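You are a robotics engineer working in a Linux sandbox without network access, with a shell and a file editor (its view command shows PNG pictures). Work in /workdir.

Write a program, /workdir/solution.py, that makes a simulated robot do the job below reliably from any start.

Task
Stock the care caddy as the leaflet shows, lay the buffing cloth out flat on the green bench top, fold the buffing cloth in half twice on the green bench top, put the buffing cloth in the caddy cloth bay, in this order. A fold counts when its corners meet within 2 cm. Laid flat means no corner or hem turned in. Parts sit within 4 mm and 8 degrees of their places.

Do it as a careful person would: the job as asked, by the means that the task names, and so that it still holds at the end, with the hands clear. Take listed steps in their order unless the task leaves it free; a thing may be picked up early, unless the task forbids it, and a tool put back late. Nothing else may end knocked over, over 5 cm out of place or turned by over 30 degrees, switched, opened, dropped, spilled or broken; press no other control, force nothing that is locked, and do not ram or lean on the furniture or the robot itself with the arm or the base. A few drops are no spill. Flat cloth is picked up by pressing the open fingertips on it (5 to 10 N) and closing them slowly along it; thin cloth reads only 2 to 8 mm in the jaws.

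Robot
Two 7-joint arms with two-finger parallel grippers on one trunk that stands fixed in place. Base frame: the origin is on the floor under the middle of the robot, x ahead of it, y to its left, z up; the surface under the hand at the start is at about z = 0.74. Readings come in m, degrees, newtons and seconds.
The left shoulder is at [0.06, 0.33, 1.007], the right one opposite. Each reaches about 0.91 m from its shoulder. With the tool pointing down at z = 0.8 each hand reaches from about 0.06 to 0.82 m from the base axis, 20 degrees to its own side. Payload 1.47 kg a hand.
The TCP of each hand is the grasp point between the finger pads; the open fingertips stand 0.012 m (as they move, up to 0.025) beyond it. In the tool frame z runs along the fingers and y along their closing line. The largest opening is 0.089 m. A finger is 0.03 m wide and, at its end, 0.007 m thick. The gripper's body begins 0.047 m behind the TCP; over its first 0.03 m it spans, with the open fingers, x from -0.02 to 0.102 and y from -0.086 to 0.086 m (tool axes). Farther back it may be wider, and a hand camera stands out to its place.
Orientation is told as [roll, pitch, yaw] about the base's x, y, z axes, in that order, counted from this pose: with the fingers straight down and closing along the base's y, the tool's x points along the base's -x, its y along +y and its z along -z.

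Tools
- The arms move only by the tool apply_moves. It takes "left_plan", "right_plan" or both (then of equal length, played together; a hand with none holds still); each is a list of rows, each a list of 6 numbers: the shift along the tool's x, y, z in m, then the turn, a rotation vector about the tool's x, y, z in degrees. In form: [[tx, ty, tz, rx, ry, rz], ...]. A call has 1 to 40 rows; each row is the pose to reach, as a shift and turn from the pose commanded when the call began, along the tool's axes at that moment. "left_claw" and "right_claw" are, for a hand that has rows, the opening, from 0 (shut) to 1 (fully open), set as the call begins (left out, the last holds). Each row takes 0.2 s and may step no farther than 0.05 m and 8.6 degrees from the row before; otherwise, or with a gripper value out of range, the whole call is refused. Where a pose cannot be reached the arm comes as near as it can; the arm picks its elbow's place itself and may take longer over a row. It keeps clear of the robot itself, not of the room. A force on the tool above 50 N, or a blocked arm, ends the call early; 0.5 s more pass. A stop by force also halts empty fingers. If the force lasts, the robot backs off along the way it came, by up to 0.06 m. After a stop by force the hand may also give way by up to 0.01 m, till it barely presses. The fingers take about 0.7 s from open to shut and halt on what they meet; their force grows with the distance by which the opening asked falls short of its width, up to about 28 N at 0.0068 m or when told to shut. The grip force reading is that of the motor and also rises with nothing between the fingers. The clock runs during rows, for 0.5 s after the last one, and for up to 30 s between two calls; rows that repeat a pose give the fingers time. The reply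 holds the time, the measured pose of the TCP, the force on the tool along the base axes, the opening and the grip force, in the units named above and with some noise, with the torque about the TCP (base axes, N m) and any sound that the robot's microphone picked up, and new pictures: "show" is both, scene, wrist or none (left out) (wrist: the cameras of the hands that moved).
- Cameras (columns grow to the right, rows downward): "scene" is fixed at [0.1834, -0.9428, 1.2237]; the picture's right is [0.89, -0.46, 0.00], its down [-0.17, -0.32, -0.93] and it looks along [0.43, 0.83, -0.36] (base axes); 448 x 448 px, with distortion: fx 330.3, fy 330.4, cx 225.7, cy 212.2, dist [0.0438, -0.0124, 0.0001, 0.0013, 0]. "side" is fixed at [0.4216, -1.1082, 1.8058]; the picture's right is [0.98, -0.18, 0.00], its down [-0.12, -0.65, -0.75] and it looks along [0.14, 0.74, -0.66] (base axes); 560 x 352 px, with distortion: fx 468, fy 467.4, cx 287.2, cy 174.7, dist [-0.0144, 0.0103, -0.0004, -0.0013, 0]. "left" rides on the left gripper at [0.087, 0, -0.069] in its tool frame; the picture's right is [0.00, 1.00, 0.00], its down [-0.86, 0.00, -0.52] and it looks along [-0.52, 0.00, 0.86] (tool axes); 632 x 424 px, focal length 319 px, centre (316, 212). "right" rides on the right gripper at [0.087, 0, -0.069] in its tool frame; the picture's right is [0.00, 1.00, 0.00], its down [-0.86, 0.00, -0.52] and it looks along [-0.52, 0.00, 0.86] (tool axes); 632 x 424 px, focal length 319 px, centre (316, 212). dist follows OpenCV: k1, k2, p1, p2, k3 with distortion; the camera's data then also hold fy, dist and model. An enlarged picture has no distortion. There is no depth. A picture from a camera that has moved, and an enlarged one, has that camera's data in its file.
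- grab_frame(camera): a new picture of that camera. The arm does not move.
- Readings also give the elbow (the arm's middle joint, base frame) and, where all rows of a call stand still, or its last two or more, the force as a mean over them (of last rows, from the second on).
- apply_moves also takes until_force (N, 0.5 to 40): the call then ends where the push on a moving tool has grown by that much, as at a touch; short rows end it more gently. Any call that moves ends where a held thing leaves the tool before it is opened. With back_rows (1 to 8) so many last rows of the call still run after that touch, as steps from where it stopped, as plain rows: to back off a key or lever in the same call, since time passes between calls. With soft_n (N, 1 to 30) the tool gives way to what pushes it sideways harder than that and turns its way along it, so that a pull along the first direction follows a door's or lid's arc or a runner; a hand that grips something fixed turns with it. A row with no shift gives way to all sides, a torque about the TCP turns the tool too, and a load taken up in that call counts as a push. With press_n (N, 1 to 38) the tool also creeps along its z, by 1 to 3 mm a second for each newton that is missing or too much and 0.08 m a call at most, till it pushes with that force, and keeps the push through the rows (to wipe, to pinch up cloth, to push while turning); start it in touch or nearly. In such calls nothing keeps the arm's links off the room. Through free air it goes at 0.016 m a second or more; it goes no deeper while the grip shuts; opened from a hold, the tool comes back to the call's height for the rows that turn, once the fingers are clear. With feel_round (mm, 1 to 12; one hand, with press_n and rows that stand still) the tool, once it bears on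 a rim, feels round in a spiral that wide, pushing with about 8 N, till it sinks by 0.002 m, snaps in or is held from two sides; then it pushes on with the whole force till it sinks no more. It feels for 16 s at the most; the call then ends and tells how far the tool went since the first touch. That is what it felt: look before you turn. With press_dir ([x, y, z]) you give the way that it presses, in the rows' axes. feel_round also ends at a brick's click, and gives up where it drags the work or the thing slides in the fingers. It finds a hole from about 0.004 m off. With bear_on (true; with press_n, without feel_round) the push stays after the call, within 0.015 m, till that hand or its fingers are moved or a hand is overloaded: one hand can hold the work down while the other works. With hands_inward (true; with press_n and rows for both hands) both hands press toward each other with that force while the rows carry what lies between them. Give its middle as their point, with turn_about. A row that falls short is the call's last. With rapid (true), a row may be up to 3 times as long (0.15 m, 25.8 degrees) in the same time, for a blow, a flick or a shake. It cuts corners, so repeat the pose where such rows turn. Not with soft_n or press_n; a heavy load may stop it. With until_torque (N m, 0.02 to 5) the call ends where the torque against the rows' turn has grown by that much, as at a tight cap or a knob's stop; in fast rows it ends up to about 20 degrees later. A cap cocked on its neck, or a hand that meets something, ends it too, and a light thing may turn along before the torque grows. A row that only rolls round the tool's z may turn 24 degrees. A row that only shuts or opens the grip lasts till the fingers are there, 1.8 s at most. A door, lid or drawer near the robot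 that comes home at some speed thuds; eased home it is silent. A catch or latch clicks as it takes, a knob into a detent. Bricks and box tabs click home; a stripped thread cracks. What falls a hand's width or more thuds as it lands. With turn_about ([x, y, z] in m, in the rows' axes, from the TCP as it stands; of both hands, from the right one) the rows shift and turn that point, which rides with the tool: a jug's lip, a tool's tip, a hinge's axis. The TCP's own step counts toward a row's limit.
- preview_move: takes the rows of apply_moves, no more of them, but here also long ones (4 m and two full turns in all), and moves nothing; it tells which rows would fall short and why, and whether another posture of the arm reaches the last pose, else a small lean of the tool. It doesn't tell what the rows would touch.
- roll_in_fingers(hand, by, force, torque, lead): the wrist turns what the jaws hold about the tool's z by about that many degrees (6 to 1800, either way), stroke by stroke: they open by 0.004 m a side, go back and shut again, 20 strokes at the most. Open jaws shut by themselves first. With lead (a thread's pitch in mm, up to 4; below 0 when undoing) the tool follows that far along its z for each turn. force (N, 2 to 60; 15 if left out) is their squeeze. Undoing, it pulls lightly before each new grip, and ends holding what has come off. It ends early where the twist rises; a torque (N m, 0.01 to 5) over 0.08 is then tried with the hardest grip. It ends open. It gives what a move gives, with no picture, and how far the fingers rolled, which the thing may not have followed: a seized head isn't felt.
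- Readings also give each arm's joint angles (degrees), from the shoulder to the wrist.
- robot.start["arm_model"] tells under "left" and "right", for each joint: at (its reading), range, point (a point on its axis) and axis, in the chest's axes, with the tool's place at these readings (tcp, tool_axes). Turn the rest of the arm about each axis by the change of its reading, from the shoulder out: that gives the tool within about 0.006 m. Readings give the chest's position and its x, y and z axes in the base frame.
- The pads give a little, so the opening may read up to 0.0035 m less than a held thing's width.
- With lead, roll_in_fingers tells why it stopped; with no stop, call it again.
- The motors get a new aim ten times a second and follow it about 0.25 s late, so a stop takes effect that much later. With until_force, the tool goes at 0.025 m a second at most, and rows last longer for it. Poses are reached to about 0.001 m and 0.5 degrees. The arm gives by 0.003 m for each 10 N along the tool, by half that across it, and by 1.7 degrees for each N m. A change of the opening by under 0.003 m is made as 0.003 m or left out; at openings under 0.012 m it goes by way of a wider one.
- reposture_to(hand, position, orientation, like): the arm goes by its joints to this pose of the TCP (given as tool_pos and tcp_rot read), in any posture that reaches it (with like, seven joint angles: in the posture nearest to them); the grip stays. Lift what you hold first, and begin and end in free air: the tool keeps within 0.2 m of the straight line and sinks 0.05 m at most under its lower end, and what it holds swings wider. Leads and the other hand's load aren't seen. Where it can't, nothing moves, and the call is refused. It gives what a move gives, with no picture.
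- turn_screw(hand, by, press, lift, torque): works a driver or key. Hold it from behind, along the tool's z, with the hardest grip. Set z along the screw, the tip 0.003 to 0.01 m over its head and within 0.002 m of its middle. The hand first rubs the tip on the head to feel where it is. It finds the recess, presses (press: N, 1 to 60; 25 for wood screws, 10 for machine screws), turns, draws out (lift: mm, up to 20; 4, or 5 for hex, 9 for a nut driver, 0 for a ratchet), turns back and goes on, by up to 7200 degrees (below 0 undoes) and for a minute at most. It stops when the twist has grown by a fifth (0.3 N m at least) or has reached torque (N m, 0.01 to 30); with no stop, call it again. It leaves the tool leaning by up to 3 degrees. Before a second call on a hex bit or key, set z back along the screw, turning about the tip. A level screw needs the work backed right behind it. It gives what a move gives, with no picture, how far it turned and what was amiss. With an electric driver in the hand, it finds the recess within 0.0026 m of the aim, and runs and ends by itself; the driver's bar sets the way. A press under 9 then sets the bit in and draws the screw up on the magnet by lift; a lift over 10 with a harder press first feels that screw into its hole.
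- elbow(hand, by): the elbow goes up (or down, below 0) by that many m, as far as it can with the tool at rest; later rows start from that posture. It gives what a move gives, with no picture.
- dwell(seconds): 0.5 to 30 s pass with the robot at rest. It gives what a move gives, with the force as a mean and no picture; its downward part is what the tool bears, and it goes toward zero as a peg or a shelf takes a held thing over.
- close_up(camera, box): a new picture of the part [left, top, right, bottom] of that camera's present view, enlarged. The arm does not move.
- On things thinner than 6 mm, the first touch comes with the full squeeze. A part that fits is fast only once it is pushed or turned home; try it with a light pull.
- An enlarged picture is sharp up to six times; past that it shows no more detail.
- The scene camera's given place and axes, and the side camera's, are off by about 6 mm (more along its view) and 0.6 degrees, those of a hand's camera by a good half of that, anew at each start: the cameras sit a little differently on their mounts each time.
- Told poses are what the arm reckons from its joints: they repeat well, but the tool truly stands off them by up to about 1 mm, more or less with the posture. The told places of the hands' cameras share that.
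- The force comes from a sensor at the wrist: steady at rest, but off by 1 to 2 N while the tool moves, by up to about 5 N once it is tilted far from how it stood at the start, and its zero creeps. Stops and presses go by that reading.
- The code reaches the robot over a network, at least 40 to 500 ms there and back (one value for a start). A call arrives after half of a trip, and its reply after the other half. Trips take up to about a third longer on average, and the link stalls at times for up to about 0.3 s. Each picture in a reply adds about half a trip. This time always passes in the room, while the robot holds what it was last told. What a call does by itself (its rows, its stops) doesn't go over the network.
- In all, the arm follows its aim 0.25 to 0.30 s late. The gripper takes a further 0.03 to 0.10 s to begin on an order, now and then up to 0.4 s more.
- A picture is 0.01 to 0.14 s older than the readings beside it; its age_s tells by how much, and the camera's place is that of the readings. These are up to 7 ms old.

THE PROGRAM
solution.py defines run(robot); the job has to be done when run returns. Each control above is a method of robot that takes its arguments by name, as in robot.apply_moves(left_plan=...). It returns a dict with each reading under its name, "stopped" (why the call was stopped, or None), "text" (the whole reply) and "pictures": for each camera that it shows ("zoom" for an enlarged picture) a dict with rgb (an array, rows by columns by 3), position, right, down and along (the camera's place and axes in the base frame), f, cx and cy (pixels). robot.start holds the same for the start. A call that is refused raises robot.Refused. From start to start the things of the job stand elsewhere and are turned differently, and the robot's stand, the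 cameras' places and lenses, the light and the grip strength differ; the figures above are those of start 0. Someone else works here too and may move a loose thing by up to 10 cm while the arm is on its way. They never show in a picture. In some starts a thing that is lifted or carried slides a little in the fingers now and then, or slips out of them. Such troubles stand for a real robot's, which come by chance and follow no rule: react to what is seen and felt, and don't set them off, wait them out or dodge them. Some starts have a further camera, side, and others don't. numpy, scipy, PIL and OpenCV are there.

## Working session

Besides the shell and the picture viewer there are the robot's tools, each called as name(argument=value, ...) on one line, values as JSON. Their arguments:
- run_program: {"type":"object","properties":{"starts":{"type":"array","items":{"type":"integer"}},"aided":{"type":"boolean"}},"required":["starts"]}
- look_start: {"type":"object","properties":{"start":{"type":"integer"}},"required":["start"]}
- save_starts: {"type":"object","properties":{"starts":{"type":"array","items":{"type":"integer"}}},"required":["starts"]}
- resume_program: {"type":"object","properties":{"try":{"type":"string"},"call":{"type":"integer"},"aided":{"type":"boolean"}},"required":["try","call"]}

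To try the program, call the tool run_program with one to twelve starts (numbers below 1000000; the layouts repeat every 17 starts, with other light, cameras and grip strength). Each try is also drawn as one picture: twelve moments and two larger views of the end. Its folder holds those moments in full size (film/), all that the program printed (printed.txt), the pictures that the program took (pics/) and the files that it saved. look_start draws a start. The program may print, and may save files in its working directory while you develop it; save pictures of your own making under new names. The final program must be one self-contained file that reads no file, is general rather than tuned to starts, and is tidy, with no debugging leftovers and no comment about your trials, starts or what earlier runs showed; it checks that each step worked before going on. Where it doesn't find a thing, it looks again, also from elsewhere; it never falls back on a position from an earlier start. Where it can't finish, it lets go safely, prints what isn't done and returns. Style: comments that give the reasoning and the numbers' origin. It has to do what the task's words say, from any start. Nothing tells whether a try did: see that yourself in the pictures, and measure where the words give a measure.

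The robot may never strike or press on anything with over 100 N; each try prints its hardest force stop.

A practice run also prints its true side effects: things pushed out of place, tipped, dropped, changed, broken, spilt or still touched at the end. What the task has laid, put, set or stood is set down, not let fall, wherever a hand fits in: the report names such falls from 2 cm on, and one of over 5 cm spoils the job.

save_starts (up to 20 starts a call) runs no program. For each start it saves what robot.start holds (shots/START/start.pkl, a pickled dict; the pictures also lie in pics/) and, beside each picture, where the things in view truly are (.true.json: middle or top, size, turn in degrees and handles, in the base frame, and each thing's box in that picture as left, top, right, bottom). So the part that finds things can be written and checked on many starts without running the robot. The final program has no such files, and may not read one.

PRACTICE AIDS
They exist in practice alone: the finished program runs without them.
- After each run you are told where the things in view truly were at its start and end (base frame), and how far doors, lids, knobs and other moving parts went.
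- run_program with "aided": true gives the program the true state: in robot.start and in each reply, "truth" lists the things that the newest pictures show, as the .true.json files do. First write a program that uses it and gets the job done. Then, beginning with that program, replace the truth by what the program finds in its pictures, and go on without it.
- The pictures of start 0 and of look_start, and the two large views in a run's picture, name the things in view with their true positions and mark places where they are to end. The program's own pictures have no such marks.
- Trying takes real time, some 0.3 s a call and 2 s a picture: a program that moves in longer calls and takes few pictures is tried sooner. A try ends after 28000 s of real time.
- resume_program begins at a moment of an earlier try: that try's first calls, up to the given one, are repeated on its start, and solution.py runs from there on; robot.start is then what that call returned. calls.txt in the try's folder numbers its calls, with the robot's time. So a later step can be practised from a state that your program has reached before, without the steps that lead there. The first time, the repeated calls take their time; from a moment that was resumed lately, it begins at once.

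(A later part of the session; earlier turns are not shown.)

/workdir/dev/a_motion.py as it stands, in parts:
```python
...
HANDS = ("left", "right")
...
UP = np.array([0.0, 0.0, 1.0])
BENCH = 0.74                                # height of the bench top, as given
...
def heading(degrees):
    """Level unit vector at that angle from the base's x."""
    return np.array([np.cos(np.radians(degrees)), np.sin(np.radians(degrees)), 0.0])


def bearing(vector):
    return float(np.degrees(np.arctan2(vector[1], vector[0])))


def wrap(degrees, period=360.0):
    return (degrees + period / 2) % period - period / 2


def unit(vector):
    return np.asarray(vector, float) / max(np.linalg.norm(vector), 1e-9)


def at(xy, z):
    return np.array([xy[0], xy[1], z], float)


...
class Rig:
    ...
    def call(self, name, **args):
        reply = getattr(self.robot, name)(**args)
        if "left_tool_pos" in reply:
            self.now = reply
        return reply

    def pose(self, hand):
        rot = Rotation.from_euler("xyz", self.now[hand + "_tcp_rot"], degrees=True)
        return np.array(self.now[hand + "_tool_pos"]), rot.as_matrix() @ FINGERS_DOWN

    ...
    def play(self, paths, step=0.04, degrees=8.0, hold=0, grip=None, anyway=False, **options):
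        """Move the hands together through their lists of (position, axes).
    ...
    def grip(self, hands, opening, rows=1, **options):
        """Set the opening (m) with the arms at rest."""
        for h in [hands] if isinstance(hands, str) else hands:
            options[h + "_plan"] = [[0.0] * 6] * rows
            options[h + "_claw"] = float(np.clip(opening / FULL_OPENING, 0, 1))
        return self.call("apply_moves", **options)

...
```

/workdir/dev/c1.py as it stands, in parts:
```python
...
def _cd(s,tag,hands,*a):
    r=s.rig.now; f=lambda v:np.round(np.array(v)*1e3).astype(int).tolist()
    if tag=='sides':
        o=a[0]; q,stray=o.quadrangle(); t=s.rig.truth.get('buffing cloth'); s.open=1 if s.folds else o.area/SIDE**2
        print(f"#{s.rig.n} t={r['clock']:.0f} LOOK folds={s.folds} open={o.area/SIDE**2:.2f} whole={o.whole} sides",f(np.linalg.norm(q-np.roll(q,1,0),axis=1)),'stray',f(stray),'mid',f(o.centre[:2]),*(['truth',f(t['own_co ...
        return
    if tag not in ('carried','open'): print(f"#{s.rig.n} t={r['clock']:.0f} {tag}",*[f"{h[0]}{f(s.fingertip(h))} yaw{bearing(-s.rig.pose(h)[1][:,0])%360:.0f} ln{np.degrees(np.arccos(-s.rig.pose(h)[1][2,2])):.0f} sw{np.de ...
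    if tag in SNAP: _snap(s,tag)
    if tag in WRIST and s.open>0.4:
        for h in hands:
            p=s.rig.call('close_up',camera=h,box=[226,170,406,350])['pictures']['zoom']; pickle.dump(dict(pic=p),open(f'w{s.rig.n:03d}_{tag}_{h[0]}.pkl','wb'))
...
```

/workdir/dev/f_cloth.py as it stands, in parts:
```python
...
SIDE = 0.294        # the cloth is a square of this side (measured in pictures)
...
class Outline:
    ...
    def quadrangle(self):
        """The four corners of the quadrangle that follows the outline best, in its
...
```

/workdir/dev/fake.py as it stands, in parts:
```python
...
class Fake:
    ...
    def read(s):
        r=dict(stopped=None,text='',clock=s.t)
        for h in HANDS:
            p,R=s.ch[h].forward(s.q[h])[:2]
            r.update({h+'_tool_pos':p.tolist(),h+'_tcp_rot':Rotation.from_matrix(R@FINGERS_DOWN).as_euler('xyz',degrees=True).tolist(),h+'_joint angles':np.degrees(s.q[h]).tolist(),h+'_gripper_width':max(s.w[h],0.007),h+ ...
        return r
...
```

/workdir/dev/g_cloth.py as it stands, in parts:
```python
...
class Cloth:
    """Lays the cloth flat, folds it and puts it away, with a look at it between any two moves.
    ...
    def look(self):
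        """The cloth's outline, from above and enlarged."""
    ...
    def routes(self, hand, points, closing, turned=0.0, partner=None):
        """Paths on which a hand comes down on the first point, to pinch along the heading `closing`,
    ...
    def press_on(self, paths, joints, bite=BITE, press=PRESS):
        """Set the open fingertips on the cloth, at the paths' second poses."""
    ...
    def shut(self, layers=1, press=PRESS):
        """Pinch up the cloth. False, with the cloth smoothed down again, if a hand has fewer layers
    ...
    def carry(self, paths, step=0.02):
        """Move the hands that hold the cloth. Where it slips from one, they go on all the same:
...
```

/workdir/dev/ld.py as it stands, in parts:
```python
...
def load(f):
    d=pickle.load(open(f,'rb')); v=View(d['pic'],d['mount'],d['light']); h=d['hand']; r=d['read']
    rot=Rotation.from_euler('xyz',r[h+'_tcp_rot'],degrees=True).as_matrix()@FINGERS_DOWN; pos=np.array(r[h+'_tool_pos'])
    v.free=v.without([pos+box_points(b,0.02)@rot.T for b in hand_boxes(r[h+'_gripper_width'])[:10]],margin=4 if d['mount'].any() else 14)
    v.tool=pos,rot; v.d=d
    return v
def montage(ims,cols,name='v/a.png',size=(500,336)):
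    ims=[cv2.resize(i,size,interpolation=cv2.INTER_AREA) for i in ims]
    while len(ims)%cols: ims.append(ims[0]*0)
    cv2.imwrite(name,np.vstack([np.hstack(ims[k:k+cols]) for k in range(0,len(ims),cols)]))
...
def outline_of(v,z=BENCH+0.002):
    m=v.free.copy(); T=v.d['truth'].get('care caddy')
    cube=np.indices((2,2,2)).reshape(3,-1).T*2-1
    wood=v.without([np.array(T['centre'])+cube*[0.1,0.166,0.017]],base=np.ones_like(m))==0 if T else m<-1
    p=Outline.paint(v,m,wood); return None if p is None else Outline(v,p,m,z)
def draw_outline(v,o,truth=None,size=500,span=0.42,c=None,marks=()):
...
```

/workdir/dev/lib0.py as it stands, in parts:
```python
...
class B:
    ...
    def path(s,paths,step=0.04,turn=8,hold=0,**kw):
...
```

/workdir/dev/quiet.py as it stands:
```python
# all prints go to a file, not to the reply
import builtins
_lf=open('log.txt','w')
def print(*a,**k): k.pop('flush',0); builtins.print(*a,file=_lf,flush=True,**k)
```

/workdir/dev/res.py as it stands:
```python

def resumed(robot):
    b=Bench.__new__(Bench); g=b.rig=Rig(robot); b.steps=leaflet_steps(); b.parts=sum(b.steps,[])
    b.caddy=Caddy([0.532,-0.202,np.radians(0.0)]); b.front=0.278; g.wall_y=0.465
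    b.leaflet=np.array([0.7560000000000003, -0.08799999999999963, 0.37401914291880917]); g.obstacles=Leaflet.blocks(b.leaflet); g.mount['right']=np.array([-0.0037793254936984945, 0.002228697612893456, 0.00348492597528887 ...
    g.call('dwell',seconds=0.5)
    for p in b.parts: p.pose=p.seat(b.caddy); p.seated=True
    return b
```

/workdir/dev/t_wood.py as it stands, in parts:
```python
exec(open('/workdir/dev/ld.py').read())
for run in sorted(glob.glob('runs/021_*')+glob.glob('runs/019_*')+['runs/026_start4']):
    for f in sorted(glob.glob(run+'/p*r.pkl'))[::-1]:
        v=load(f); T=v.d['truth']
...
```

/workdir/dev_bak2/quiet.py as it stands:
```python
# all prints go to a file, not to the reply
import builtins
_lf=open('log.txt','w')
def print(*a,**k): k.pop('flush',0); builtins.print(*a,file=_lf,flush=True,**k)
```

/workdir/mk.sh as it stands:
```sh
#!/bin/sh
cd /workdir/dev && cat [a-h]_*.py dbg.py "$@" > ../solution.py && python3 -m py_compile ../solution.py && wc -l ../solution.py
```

```bash
cd /workdir; cat runs/030_start4/log.txt | cut -c1-200; python3 dev/story.py 030/4
```

```text
/workdir/runs/030_start4 ['log.txt', '.link', 'solution.py', 'printed.txt', 'pics']
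#4 t=277 LOOK folds=None open=0.99 whole=True sides [291, 290, 293, 299] stray 9 mid [460, 131] truth [[598, 281, 741], [606, -12, 741], [316, -11, 741], [321, 274, 741]] 0.98 0.754
#4 t=277 chose [322, 275, 742] [316, -11, 742] [637, 785] [90, 90]
#11 t=298 shut r[349, 4, 742] yaw269 ln0 sw-4 F[-0.7, 0.7, 5.5] w2.9 l[349, 252, 742] yaw269 ln0 sw-60 F[-0.1, -0.1, 7.4] w3.2
#13 t=304 stretched l[624, 281, 1030] yaw270 ln0 sw-57 F[0.1, -2.1, -0.1] w3.2 r[623, 24, 1031] yaw270 ln10 sw-6 F[-0.2, 2.0, -0.2] w2.9
#16 t=309 over l[361, 277, 779] yaw270 ln0 sw-58 F[0.2, 0.0, -0.2] w3.2 r[360, 23, 780] yaw270 ln0 sw-4 F[-0.1, 0.2, -0.3] w2.9
#18 t=311 laid r[385, 24, 745] yaw270 ln0 sw-5 F[-0.1, -0.1, 0.5] w2.9 l[386, 276, 745] yaw270 ln0 sw-56 F[-0.1, 0.2, 0.8] w3.2
True
#29 t=327 LOOK folds=None open=0.85 whole=True sides [238, 294, 263, 297] stray 11 mid [445, 158] truth [[557, 315, 741], [577, 23, 742], [317, 11, 741], [323, 288, 741]] 0.83 0.766
#29 t=327 chose [557, 315, 742] [577, 22, 742] [613, 951] [90, 90]
#37 t=352 shut r[545, 35, 742] yaw274 ln0 sw-1 F[0.9, 0.4, 6.0] w2.9 l[527, 298, 742] yaw274 ln0 sw-43 F[-1.0, -1.3, 7.4] w2.9
#39 t=358 stretched l[320, 294, 1032] yaw270 ln0 sw-61 F[-0.1, -0.4, -0.8] w2.9 r[320, 25, 1030] yaw270 ln1 sw2 F[-0.2, 0.1, -0.2] w2.9
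#41 t=362 over l[575, 291, 780] yaw270 ln0 sw-42 F[0.3, 0.3, 0.1] w2.9 r[574, 24, 780] yaw270 ln0 sw-2 F[-0.1, -0.3, -0.6] w2.9
#43 t=364 laid r[549, 24, 746] yaw270 ln0 sw-2 F[0.0, -0.1, 0.4] w2.9 l[549, 290, 746] yaw270 ln0 sw-41 F[0.1, 0.3, 1.3] w2.9
True
#56 t=382 LOOK folds=None open=0.74 whole=True sides [294, 222, 298, 212] stray 6 mid [538, 160] truth [[645, 304, 741], [631, 11, 746], [425, 19, 741], [441, 312, 741]] 0.73 0.757
#56 t=382 chose [441, 312, 742] [424, 19, 742] [957, 954] [90, 90]
#63 t=403 shut r[460, 33, 741] yaw267 ln0 sw-0 F[-1.6, -0.4, 7.2] w2.9 l[475, 295, 742] yaw267 ln0 sw-38 F[-0.7, -0.7, 5.8] w3.2
#65 t=408 stretched l[623, 288, 1030] yaw270 ln0 sw-44 F[0.3, -2.8, -0.6] w3.2 r[624, 22, 1030] yaw270 ln10 sw-1 F[0.1, 2.5, -0.5] w2.9
#67 t=413 over l[359, 288, 780] yaw270 ln0 sw-40 F[0.0, -1.3, -0.7] w3.2 r[360, 23, 780] yaw270 ln0 sw-2 F[0.2, 0.9, -0.4] w2.9
#69 t=415 laid r[385, 24, 746] yaw270 ln0 sw-3 F[-0.3, 0.5, 0.7] w2.9 l[385, 287, 746] yaw270 ln0 sw-35 F[-0.2, -1.6, 2.9] w3.2
True
#80 t=431 LOOK folds=None open=0.73 whole=True sides [295, 224, 298, 204] stray 5 mid [413, 154] truth [[527, 299, 741], [512, 3, 741], [303, 12, 747], [320, 299, 745]] 0.72 0.757
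16
```

View /workdir/v/a.png

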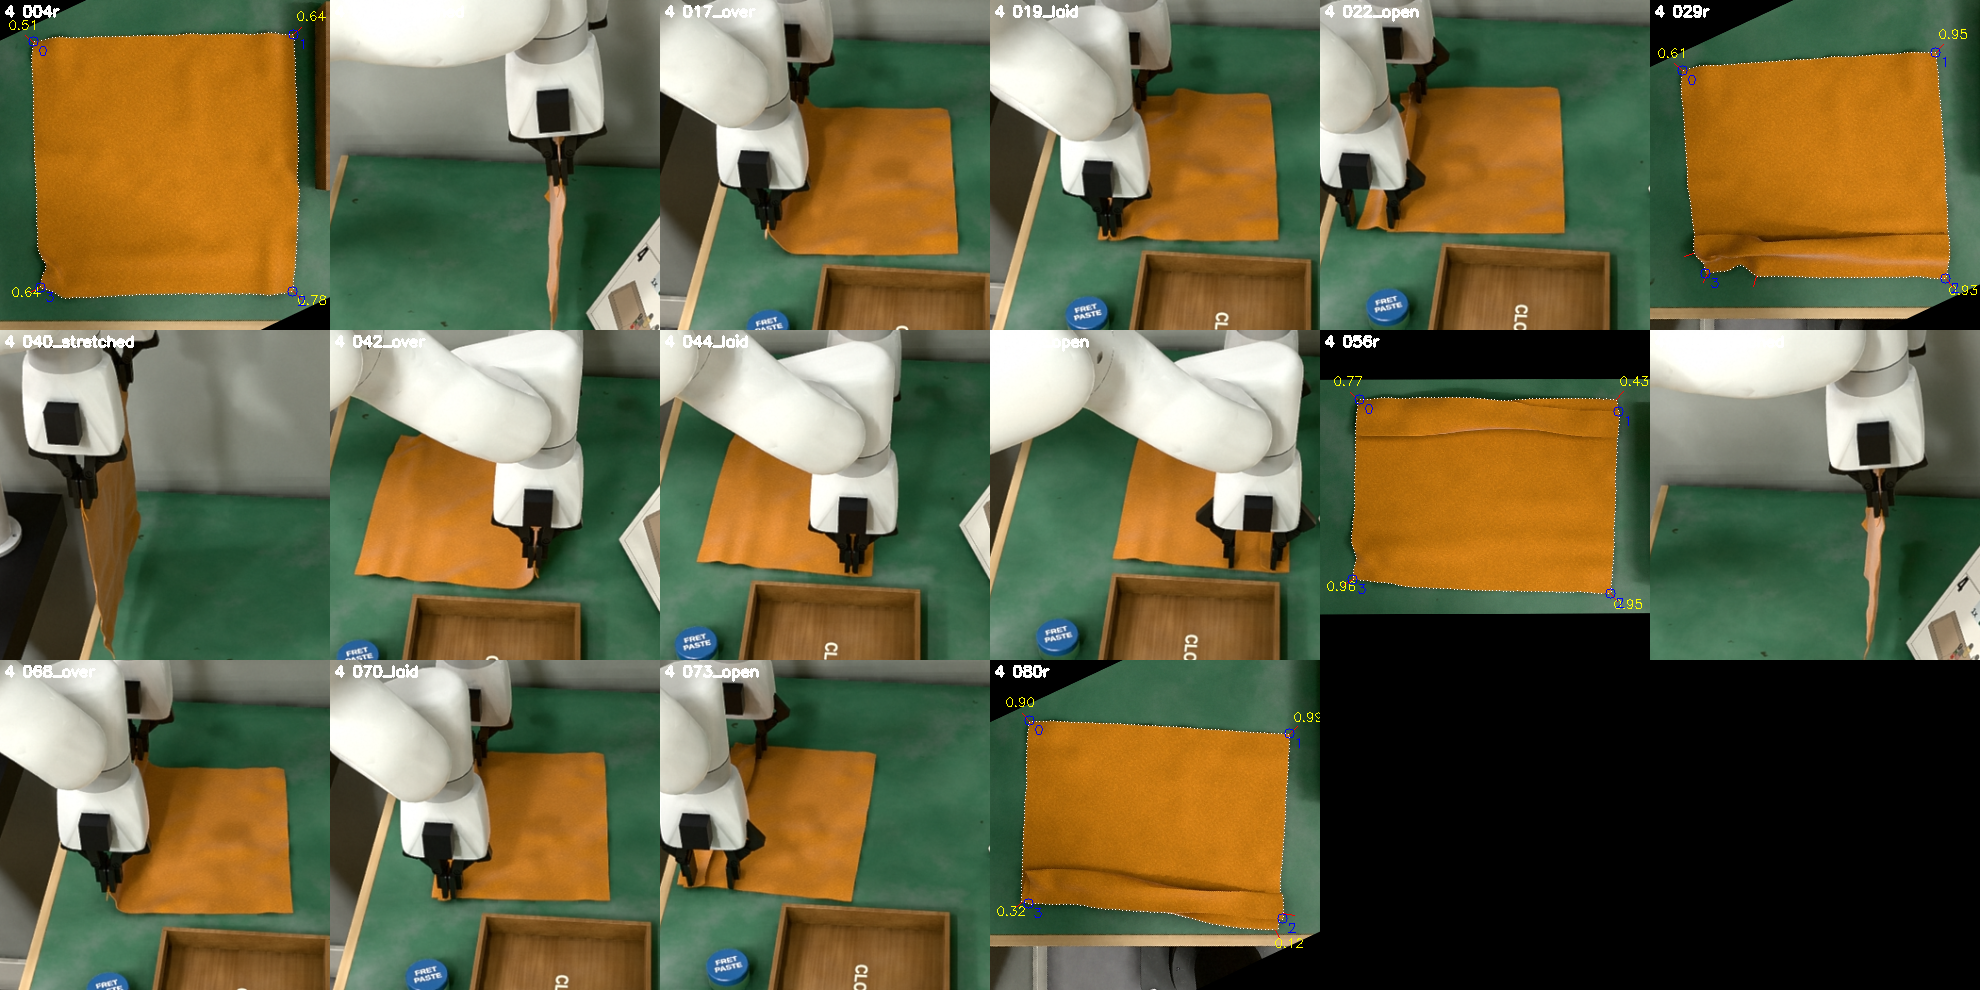

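```bash
cd /workdir; cat > dev/x11.py <<'E'
import os
RUN=int(os.path.basename(os.getcwd())[:3])
def show(c):
    o=c.look(); c.debug('sides',[],o); return o
def wr(c,tag,hands=('left',)):
    for h in hands:
        p=c.rig.call('close_up',camera=h,box=[196,190,436,350])['pictures']['zoom']; pickle.dump(dict(pic=p),open(f'w{c.rig.n:03d}_{tag}_{h[0]}.pkl','wb'))
def mv(c,d,**k):
    g=c.rig; return g.play({h:[(g.pose(h)[0]+d,g.pose(h)[1])] for h in HANDS},anyway=True,**k)
def lay(c,o,way,margin,back,press,opening,wipe,over=0.04,bite=0.045):
    g=c.rig; q=o.quadrangle()[0]; q=q[np.argsort(q[:,0]*way)][2:]; L,R=q[np.argsort(-q[:,1])]
    al=unit(L-R); out=np.cross(al,UP)*way; u=heading(0)*way
    P=[at(L-0.016*al-(margin+bite/2)*out,BENCH),at(R+0.016*al-(margin+bite/2)*out,BENCH)]
    span=np.array([0,np.linalg.norm(P[0]-P[1]),0]); end=np.array([c.middle[0]+way*(SIDE/2-0.07),c.right+0.06,BENCH+over]); start=at((max(end[0]-way*(SIDE-0.03),c.near),end[1]),BENCH+SIDE)
    pts={h:[p,at(p+0.25*(start+s*span-p),BENCH+0.12),start+s*span,end+s*span,at(end+s*span-back*u,BENCH+0.005)] for h,p,s in zip(HANDS,P,(1,0))}
    plan=c.plan({h:c.routes(h,pts[h],bearing(out),wrap(90-bearing(al))) for h in HANDS})
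    c.press_on(*plan,bite=bite)
    if not c.shut(): return
    wr(c,'shut'); paths=plan[0]
    c.carry({h:p[2:5] for h,p in paths.items()},step=0.03); wr(c,'over')
    c.carry({h:p[5:] for h,p in paths.items()},step=0.012); wr(c,'down')
    g.grip(HANDS,0.0,rows=4,press_n=press); c.debug('pressed',HANDS); wr(c,'press')
    w=0
    for op in (0.02,0.04,opening):
        mv(c,(op-w)/2*u,step=0.008,grip=op,hold=1,press_n=press); w=op; c.debug('op',HANDS); wr(c,'op')
    if wipe: mv(c,wipe*u,step=0.01,hold=1,press_n=press); wr(c,'wipe')
    mv(c,0.05*UP,step=0.02); wr(c,'up'); c.holding=[]; c.spot=c.middle
V=[dict(margin=0.011,back=0.0,press=6,opening=0.06,wipe=0.03),dict(margin=0.025,back=0.035,press=6,opening=0.06,wipe=0.05,over=0.05)]
def run(robot):
    b=resumed(robot); g=b.rig; c=Cloth(b); c.spot=c.middle; v=V[RUN%len(V)]; print(v)
    o=show(c); lay(c,o,-1,**v); o=show(c)
    print('rt',time.time()-g.t0,time.strftime('%X'))
E
./mk.sh quiet.py r1.py c1.py res.py x11.py
```

```text
2361 ../solution.py
```

resume_program(try="023_start4", call=138, aided=true)

```text
start 4: the program ran to its end; ended at 332 s after 35 calls; force stops 0; side effects: none; picture: runs/031_start4/film.png
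truly, at the start (base frame, m): guitar polish bottle middle [0.384, -0.277, 0.796], turned -124.0 degrees; lemon oil bottle middle [0.405, 0.113, 0.789], turned 51.0 degrees; fret paste tin middle [0.38, -0.13, 0.753], turned 21.0 degrees; string cleaner stick middle [0.313, -0.243, 0.78], turned 66.0 degrees; fret eraser middle [0.343, -0.404, 0.754], turned 131.0 degrees; dusting brush middle [0.406, 0.041, 0.79], turned -118.0 degrees; buffing cloth middle [0.571, 0.201, 0.761], its own corners [[0.522, 0.175, 0.741], [0.596, 0.086, 0.741], [0.515, 0.154, 0.75], [0.576, 0.353, 0.741]], 25% lying open; green bench top top [0.677, 0.035, 0.74], turned 90.0 degrees; caddy cloth bay top [0.532, -0.136, 0.746], turned 90.0 degrees; care caddy middle [0.532, -0.202, 0.757], turned -90.0 degrees
truly, at the end (base frame, m): guitar polish bottle middle [0.384, -0.277, 0.796], turned -124.0 degrees; lemon oil bottle middle [0.599, -0.262, 0.797], turned 51.0 degrees; fret paste tin middle [0.38, -0.13, 0.753], turned 21.0 degrees; string cleaner stick middle [0.313, -0.243, 0.78], turned 66.0 degrees; fret eraser middle [0.343, -0.404, 0.754], turned 131.0 degrees; dusting brush middle [0.472, -0.261, 0.798], turned -118.0 degrees; buffing cloth middle [0.363, 0.161, 0.745], its own corners [[0.454, 0.322, 0.741], [0.501, 0.032, 0.742], [0.29, 0.012, 0.742], [0.293, 0.292, 0.744]], 66% lying open; green bench top top [0.677, 0.035, 0.74], turned 90.0 degrees; caddy cloth bay top [0.532, -0.136, 0.746], turned 90.0 degrees
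```

resume_program(try="023_start4", call=138, aided=true)

```text
start 4: the program ran to its end; ended at 329 s after 33 calls; force stops 0; side effects: none; picture: runs/032_start4/film.png
truly, at the start (base frame, m): guitar polish bottle middle [0.384, -0.277, 0.796], turned -124.0 degrees; lemon oil bottle middle [0.405, 0.113, 0.789], turned 51.0 degrees; fret paste tin middle [0.38, -0.13, 0.753], turned 21.0 degrees; string cleaner stick middle [0.313, -0.243, 0.78], turned 66.0 degrees; fret eraser middle [0.343, -0.404, 0.754], turned 131.0 degrees; dusting brush middle [0.406, 0.041, 0.79], turned -118.0 degrees; buffing cloth middle [0.571, 0.201, 0.761], its own corners [[0.522, 0.175, 0.741], [0.596, 0.086, 0.741], [0.515, 0.154, 0.75], [0.576, 0.353, 0.741]], 25% lying open; green bench top top [0.677, 0.035, 0.74], turned 90.0 degrees; caddy cloth bay top [0.532, -0.136, 0.746], turned 90.0 degrees; care caddy middle [0.532, -0.202, 0.757], turned -90.0 degrees
truly, at the end (base frame, m): guitar polish bottle middle [0.384, -0.277, 0.796], turned -124.0 degrees; lemon oil bottle middle [0.599, -0.262, 0.797], turned 51.0 degrees; fret paste tin middle [0.38, -0.13, 0.753], turned 21.0 degrees; string cleaner stick middle [0.313, -0.243, 0.78], turned 66.0 degrees; fret eraser middle [0.343, -0.404, 0.754], turned 131.0 degrees; dusting brush middle [0.472, -0.261, 0.798], turned -118.0 degrees; buffing cloth middle [0.446, 0.172, 0.742], its own corners [[0.567, 0.336, 0.741], [0.608, 0.046, 0.742], [0.315, 0.013, 0.741], [0.321, 0.304, 0.741]], 94% lying open; green bench top top [0.677, 0.035, 0.74], turned 90.0 degrees; caddy cloth bay top [0.532, -0.136, 0.746], turned 90.0 degrees
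```

```bash
cd /workdir; cat runs/03[12]_start4/log.txt | cut -c1-200; cat > dev/wr.py <<'E'
# wr.py RUN... : per run one row of wrist close-ups and the last top view
exec(open('/workdir/dev/ld.py').read())
import os
rows=[]
for r in sys.argv[1:]:
    run=glob.glob(f'runs/{r}_*')[0]; ims=[]
    for f in sorted(glob.glob(run+'/w*.pkl')):
        im=cv2.resize(pickle.load(open(f,'rb'))['pic']['rgb'][:,:,::-1],(330,220),interpolation=cv2.INTER_AREA); cv2.putText(im,r+' '+os.path.basename(f)[5:-6],(4,16),0,0.5,(255,255,255),2); ims.append(im)
    v=load(sorted(glob.glob(run+'/p*r.pkl'))[-1]); o=outline_of(v); im=draw_outline(v,o,v.d['truth']['buffing cloth']['own_corners'],size=220,span=0.37)
    ims.append(np.hstack([im,np.zeros((220,110,3),np.uint8)]))
    while len(ims)%5: ims.append(ims[0]*0)
    rows+=ims
montage(rows,5,size=(330,220))
E
python3 dev/wr.py 031 032
```

```text
{'margin': 0.025, 'back': 0.035, 'press': 6, 'opening': 0.06, 'wipe': 0.05, 'over': 0.05}
#4 t=277 LOOK folds=None open=0.99 whole=True sides [291, 290, 293, 299] stray 9 mid [460, 131] truth [[598, 281, 741], [606, -12, 741], [316, -11, 741], [321, 274, 741]] 0.98 0.754
#12 t=299 shut r[364, 2, 742] yaw271 ln1 sw-4 F[-0.9, 0.1, 6.8] w2.9 l[360, 258, 742] yaw271 ln0 sw-37 F[-0.7, -0.1, 8.7] w3.6
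#18 t=311 pressed l[426, 281, 743] yaw270 ln0 sw-32 F[-0.8, -0.4, 5.8] w3.6 r[425, 25, 744] yaw270 ln0 sw-6 F[-0.6, -0.7, 5.5] w2.9
#20 t=313 op l[417, 282, 743] yaw270 ln0 sw-32 F[1.3, -0.4, 4.1] w20.0 r[416, 25, 743] yaw270 ln0 sw-5 F[0.7, -0.4, 4.9] w20.3
#22 t=314 op l[406, 281, 742] yaw270 ln0 sw-31 F[0.8, 0.4, 2.7] w40.3 r[406, 25, 742] yaw270 ln0 sw-5 F[1.2, -0.7, 4.7] w40.9
#24 t=316 op l[395, 282, 739] yaw270 ln0 sw-31 F[0.3, 0.8, 3.8] w60.8 r[395, 24, 739] yaw270 ln0 sw-5 F[0.0, -1.0, 4.0] w60.5
#35 t=331 LOOK folds=None open=0.68 whole=True sides [185, 288, 221, 298] stray 10 mid [382, 159] truth [[454, 322, 741], [501, 32, 742], [290, 12, 742], [293, 292, 744]] 0.66 0.766
rt 111.67414569854736 23:45:52
{'margin': 0.011, 'back': 0.0, 'press': 6, 'opening': 0.06, 'wipe': 0.03}
#4 t=277 LOOK folds=None open=0.99 whole=True sides [291, 290, 293, 299] stray 9 mid [460, 131] truth [[598, 281, 741], [606, -12, 741], [316, -11, 741], [321, 274, 741]] 0.98 0.754
#10 t=297 shut r[349, 2, 741] yaw271 ln0 sw-4 F[-1.5, 0.4, 7.5] w2.9 l[347, 258, 742] yaw271 ln0 sw-60 F[-0.2, -0.4, 7.3] w11.2
#16 t=308 pressed l[391, 282, 743] yaw270 ln0 sw-56 F[-1.4, -0.4, 7.4] w10.8 r[392, 25, 742] yaw270 ln0 sw-5 F[-0.6, -1.8, 7.2] w2.9
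#18 t=310 op l[382, 282, 743] yaw270 ln1 sw-55 F[1.8, -0.4, 6.7] w20.3 r[383, 26, 742] yaw270 ln1 sw-5 F[1.5, -0.3, 6.1] w19.6
#20 t=312 op l[372, 282, 741] yaw270 ln0 sw-55 F[1.1, -0.7, 4.5] w40.3 r[373, 25, 741] yaw270 ln0 sw-5 F[1.3, -0.5, 4.6] w39.6
#22 t=314 op l[361, 282, 739] yaw270 ln0 sw-55 F[0.6, -0.3, 3.8] w59.9 r[361, 25, 738] yaw270 ln0 sw-5 F[0.9, -0.3, 3.0] w59.9
#33 t=328 LOOK folds=None open=0.95 whole=True sides [261, 297, 298, 298] stray 10 mid [451, 169] truth [[567, 336, 741], [608, 46, 742], [315, 13, 741], [321, 304, 741]] 0.94 0.762
rt 101.27443957328796 23:48:03
```

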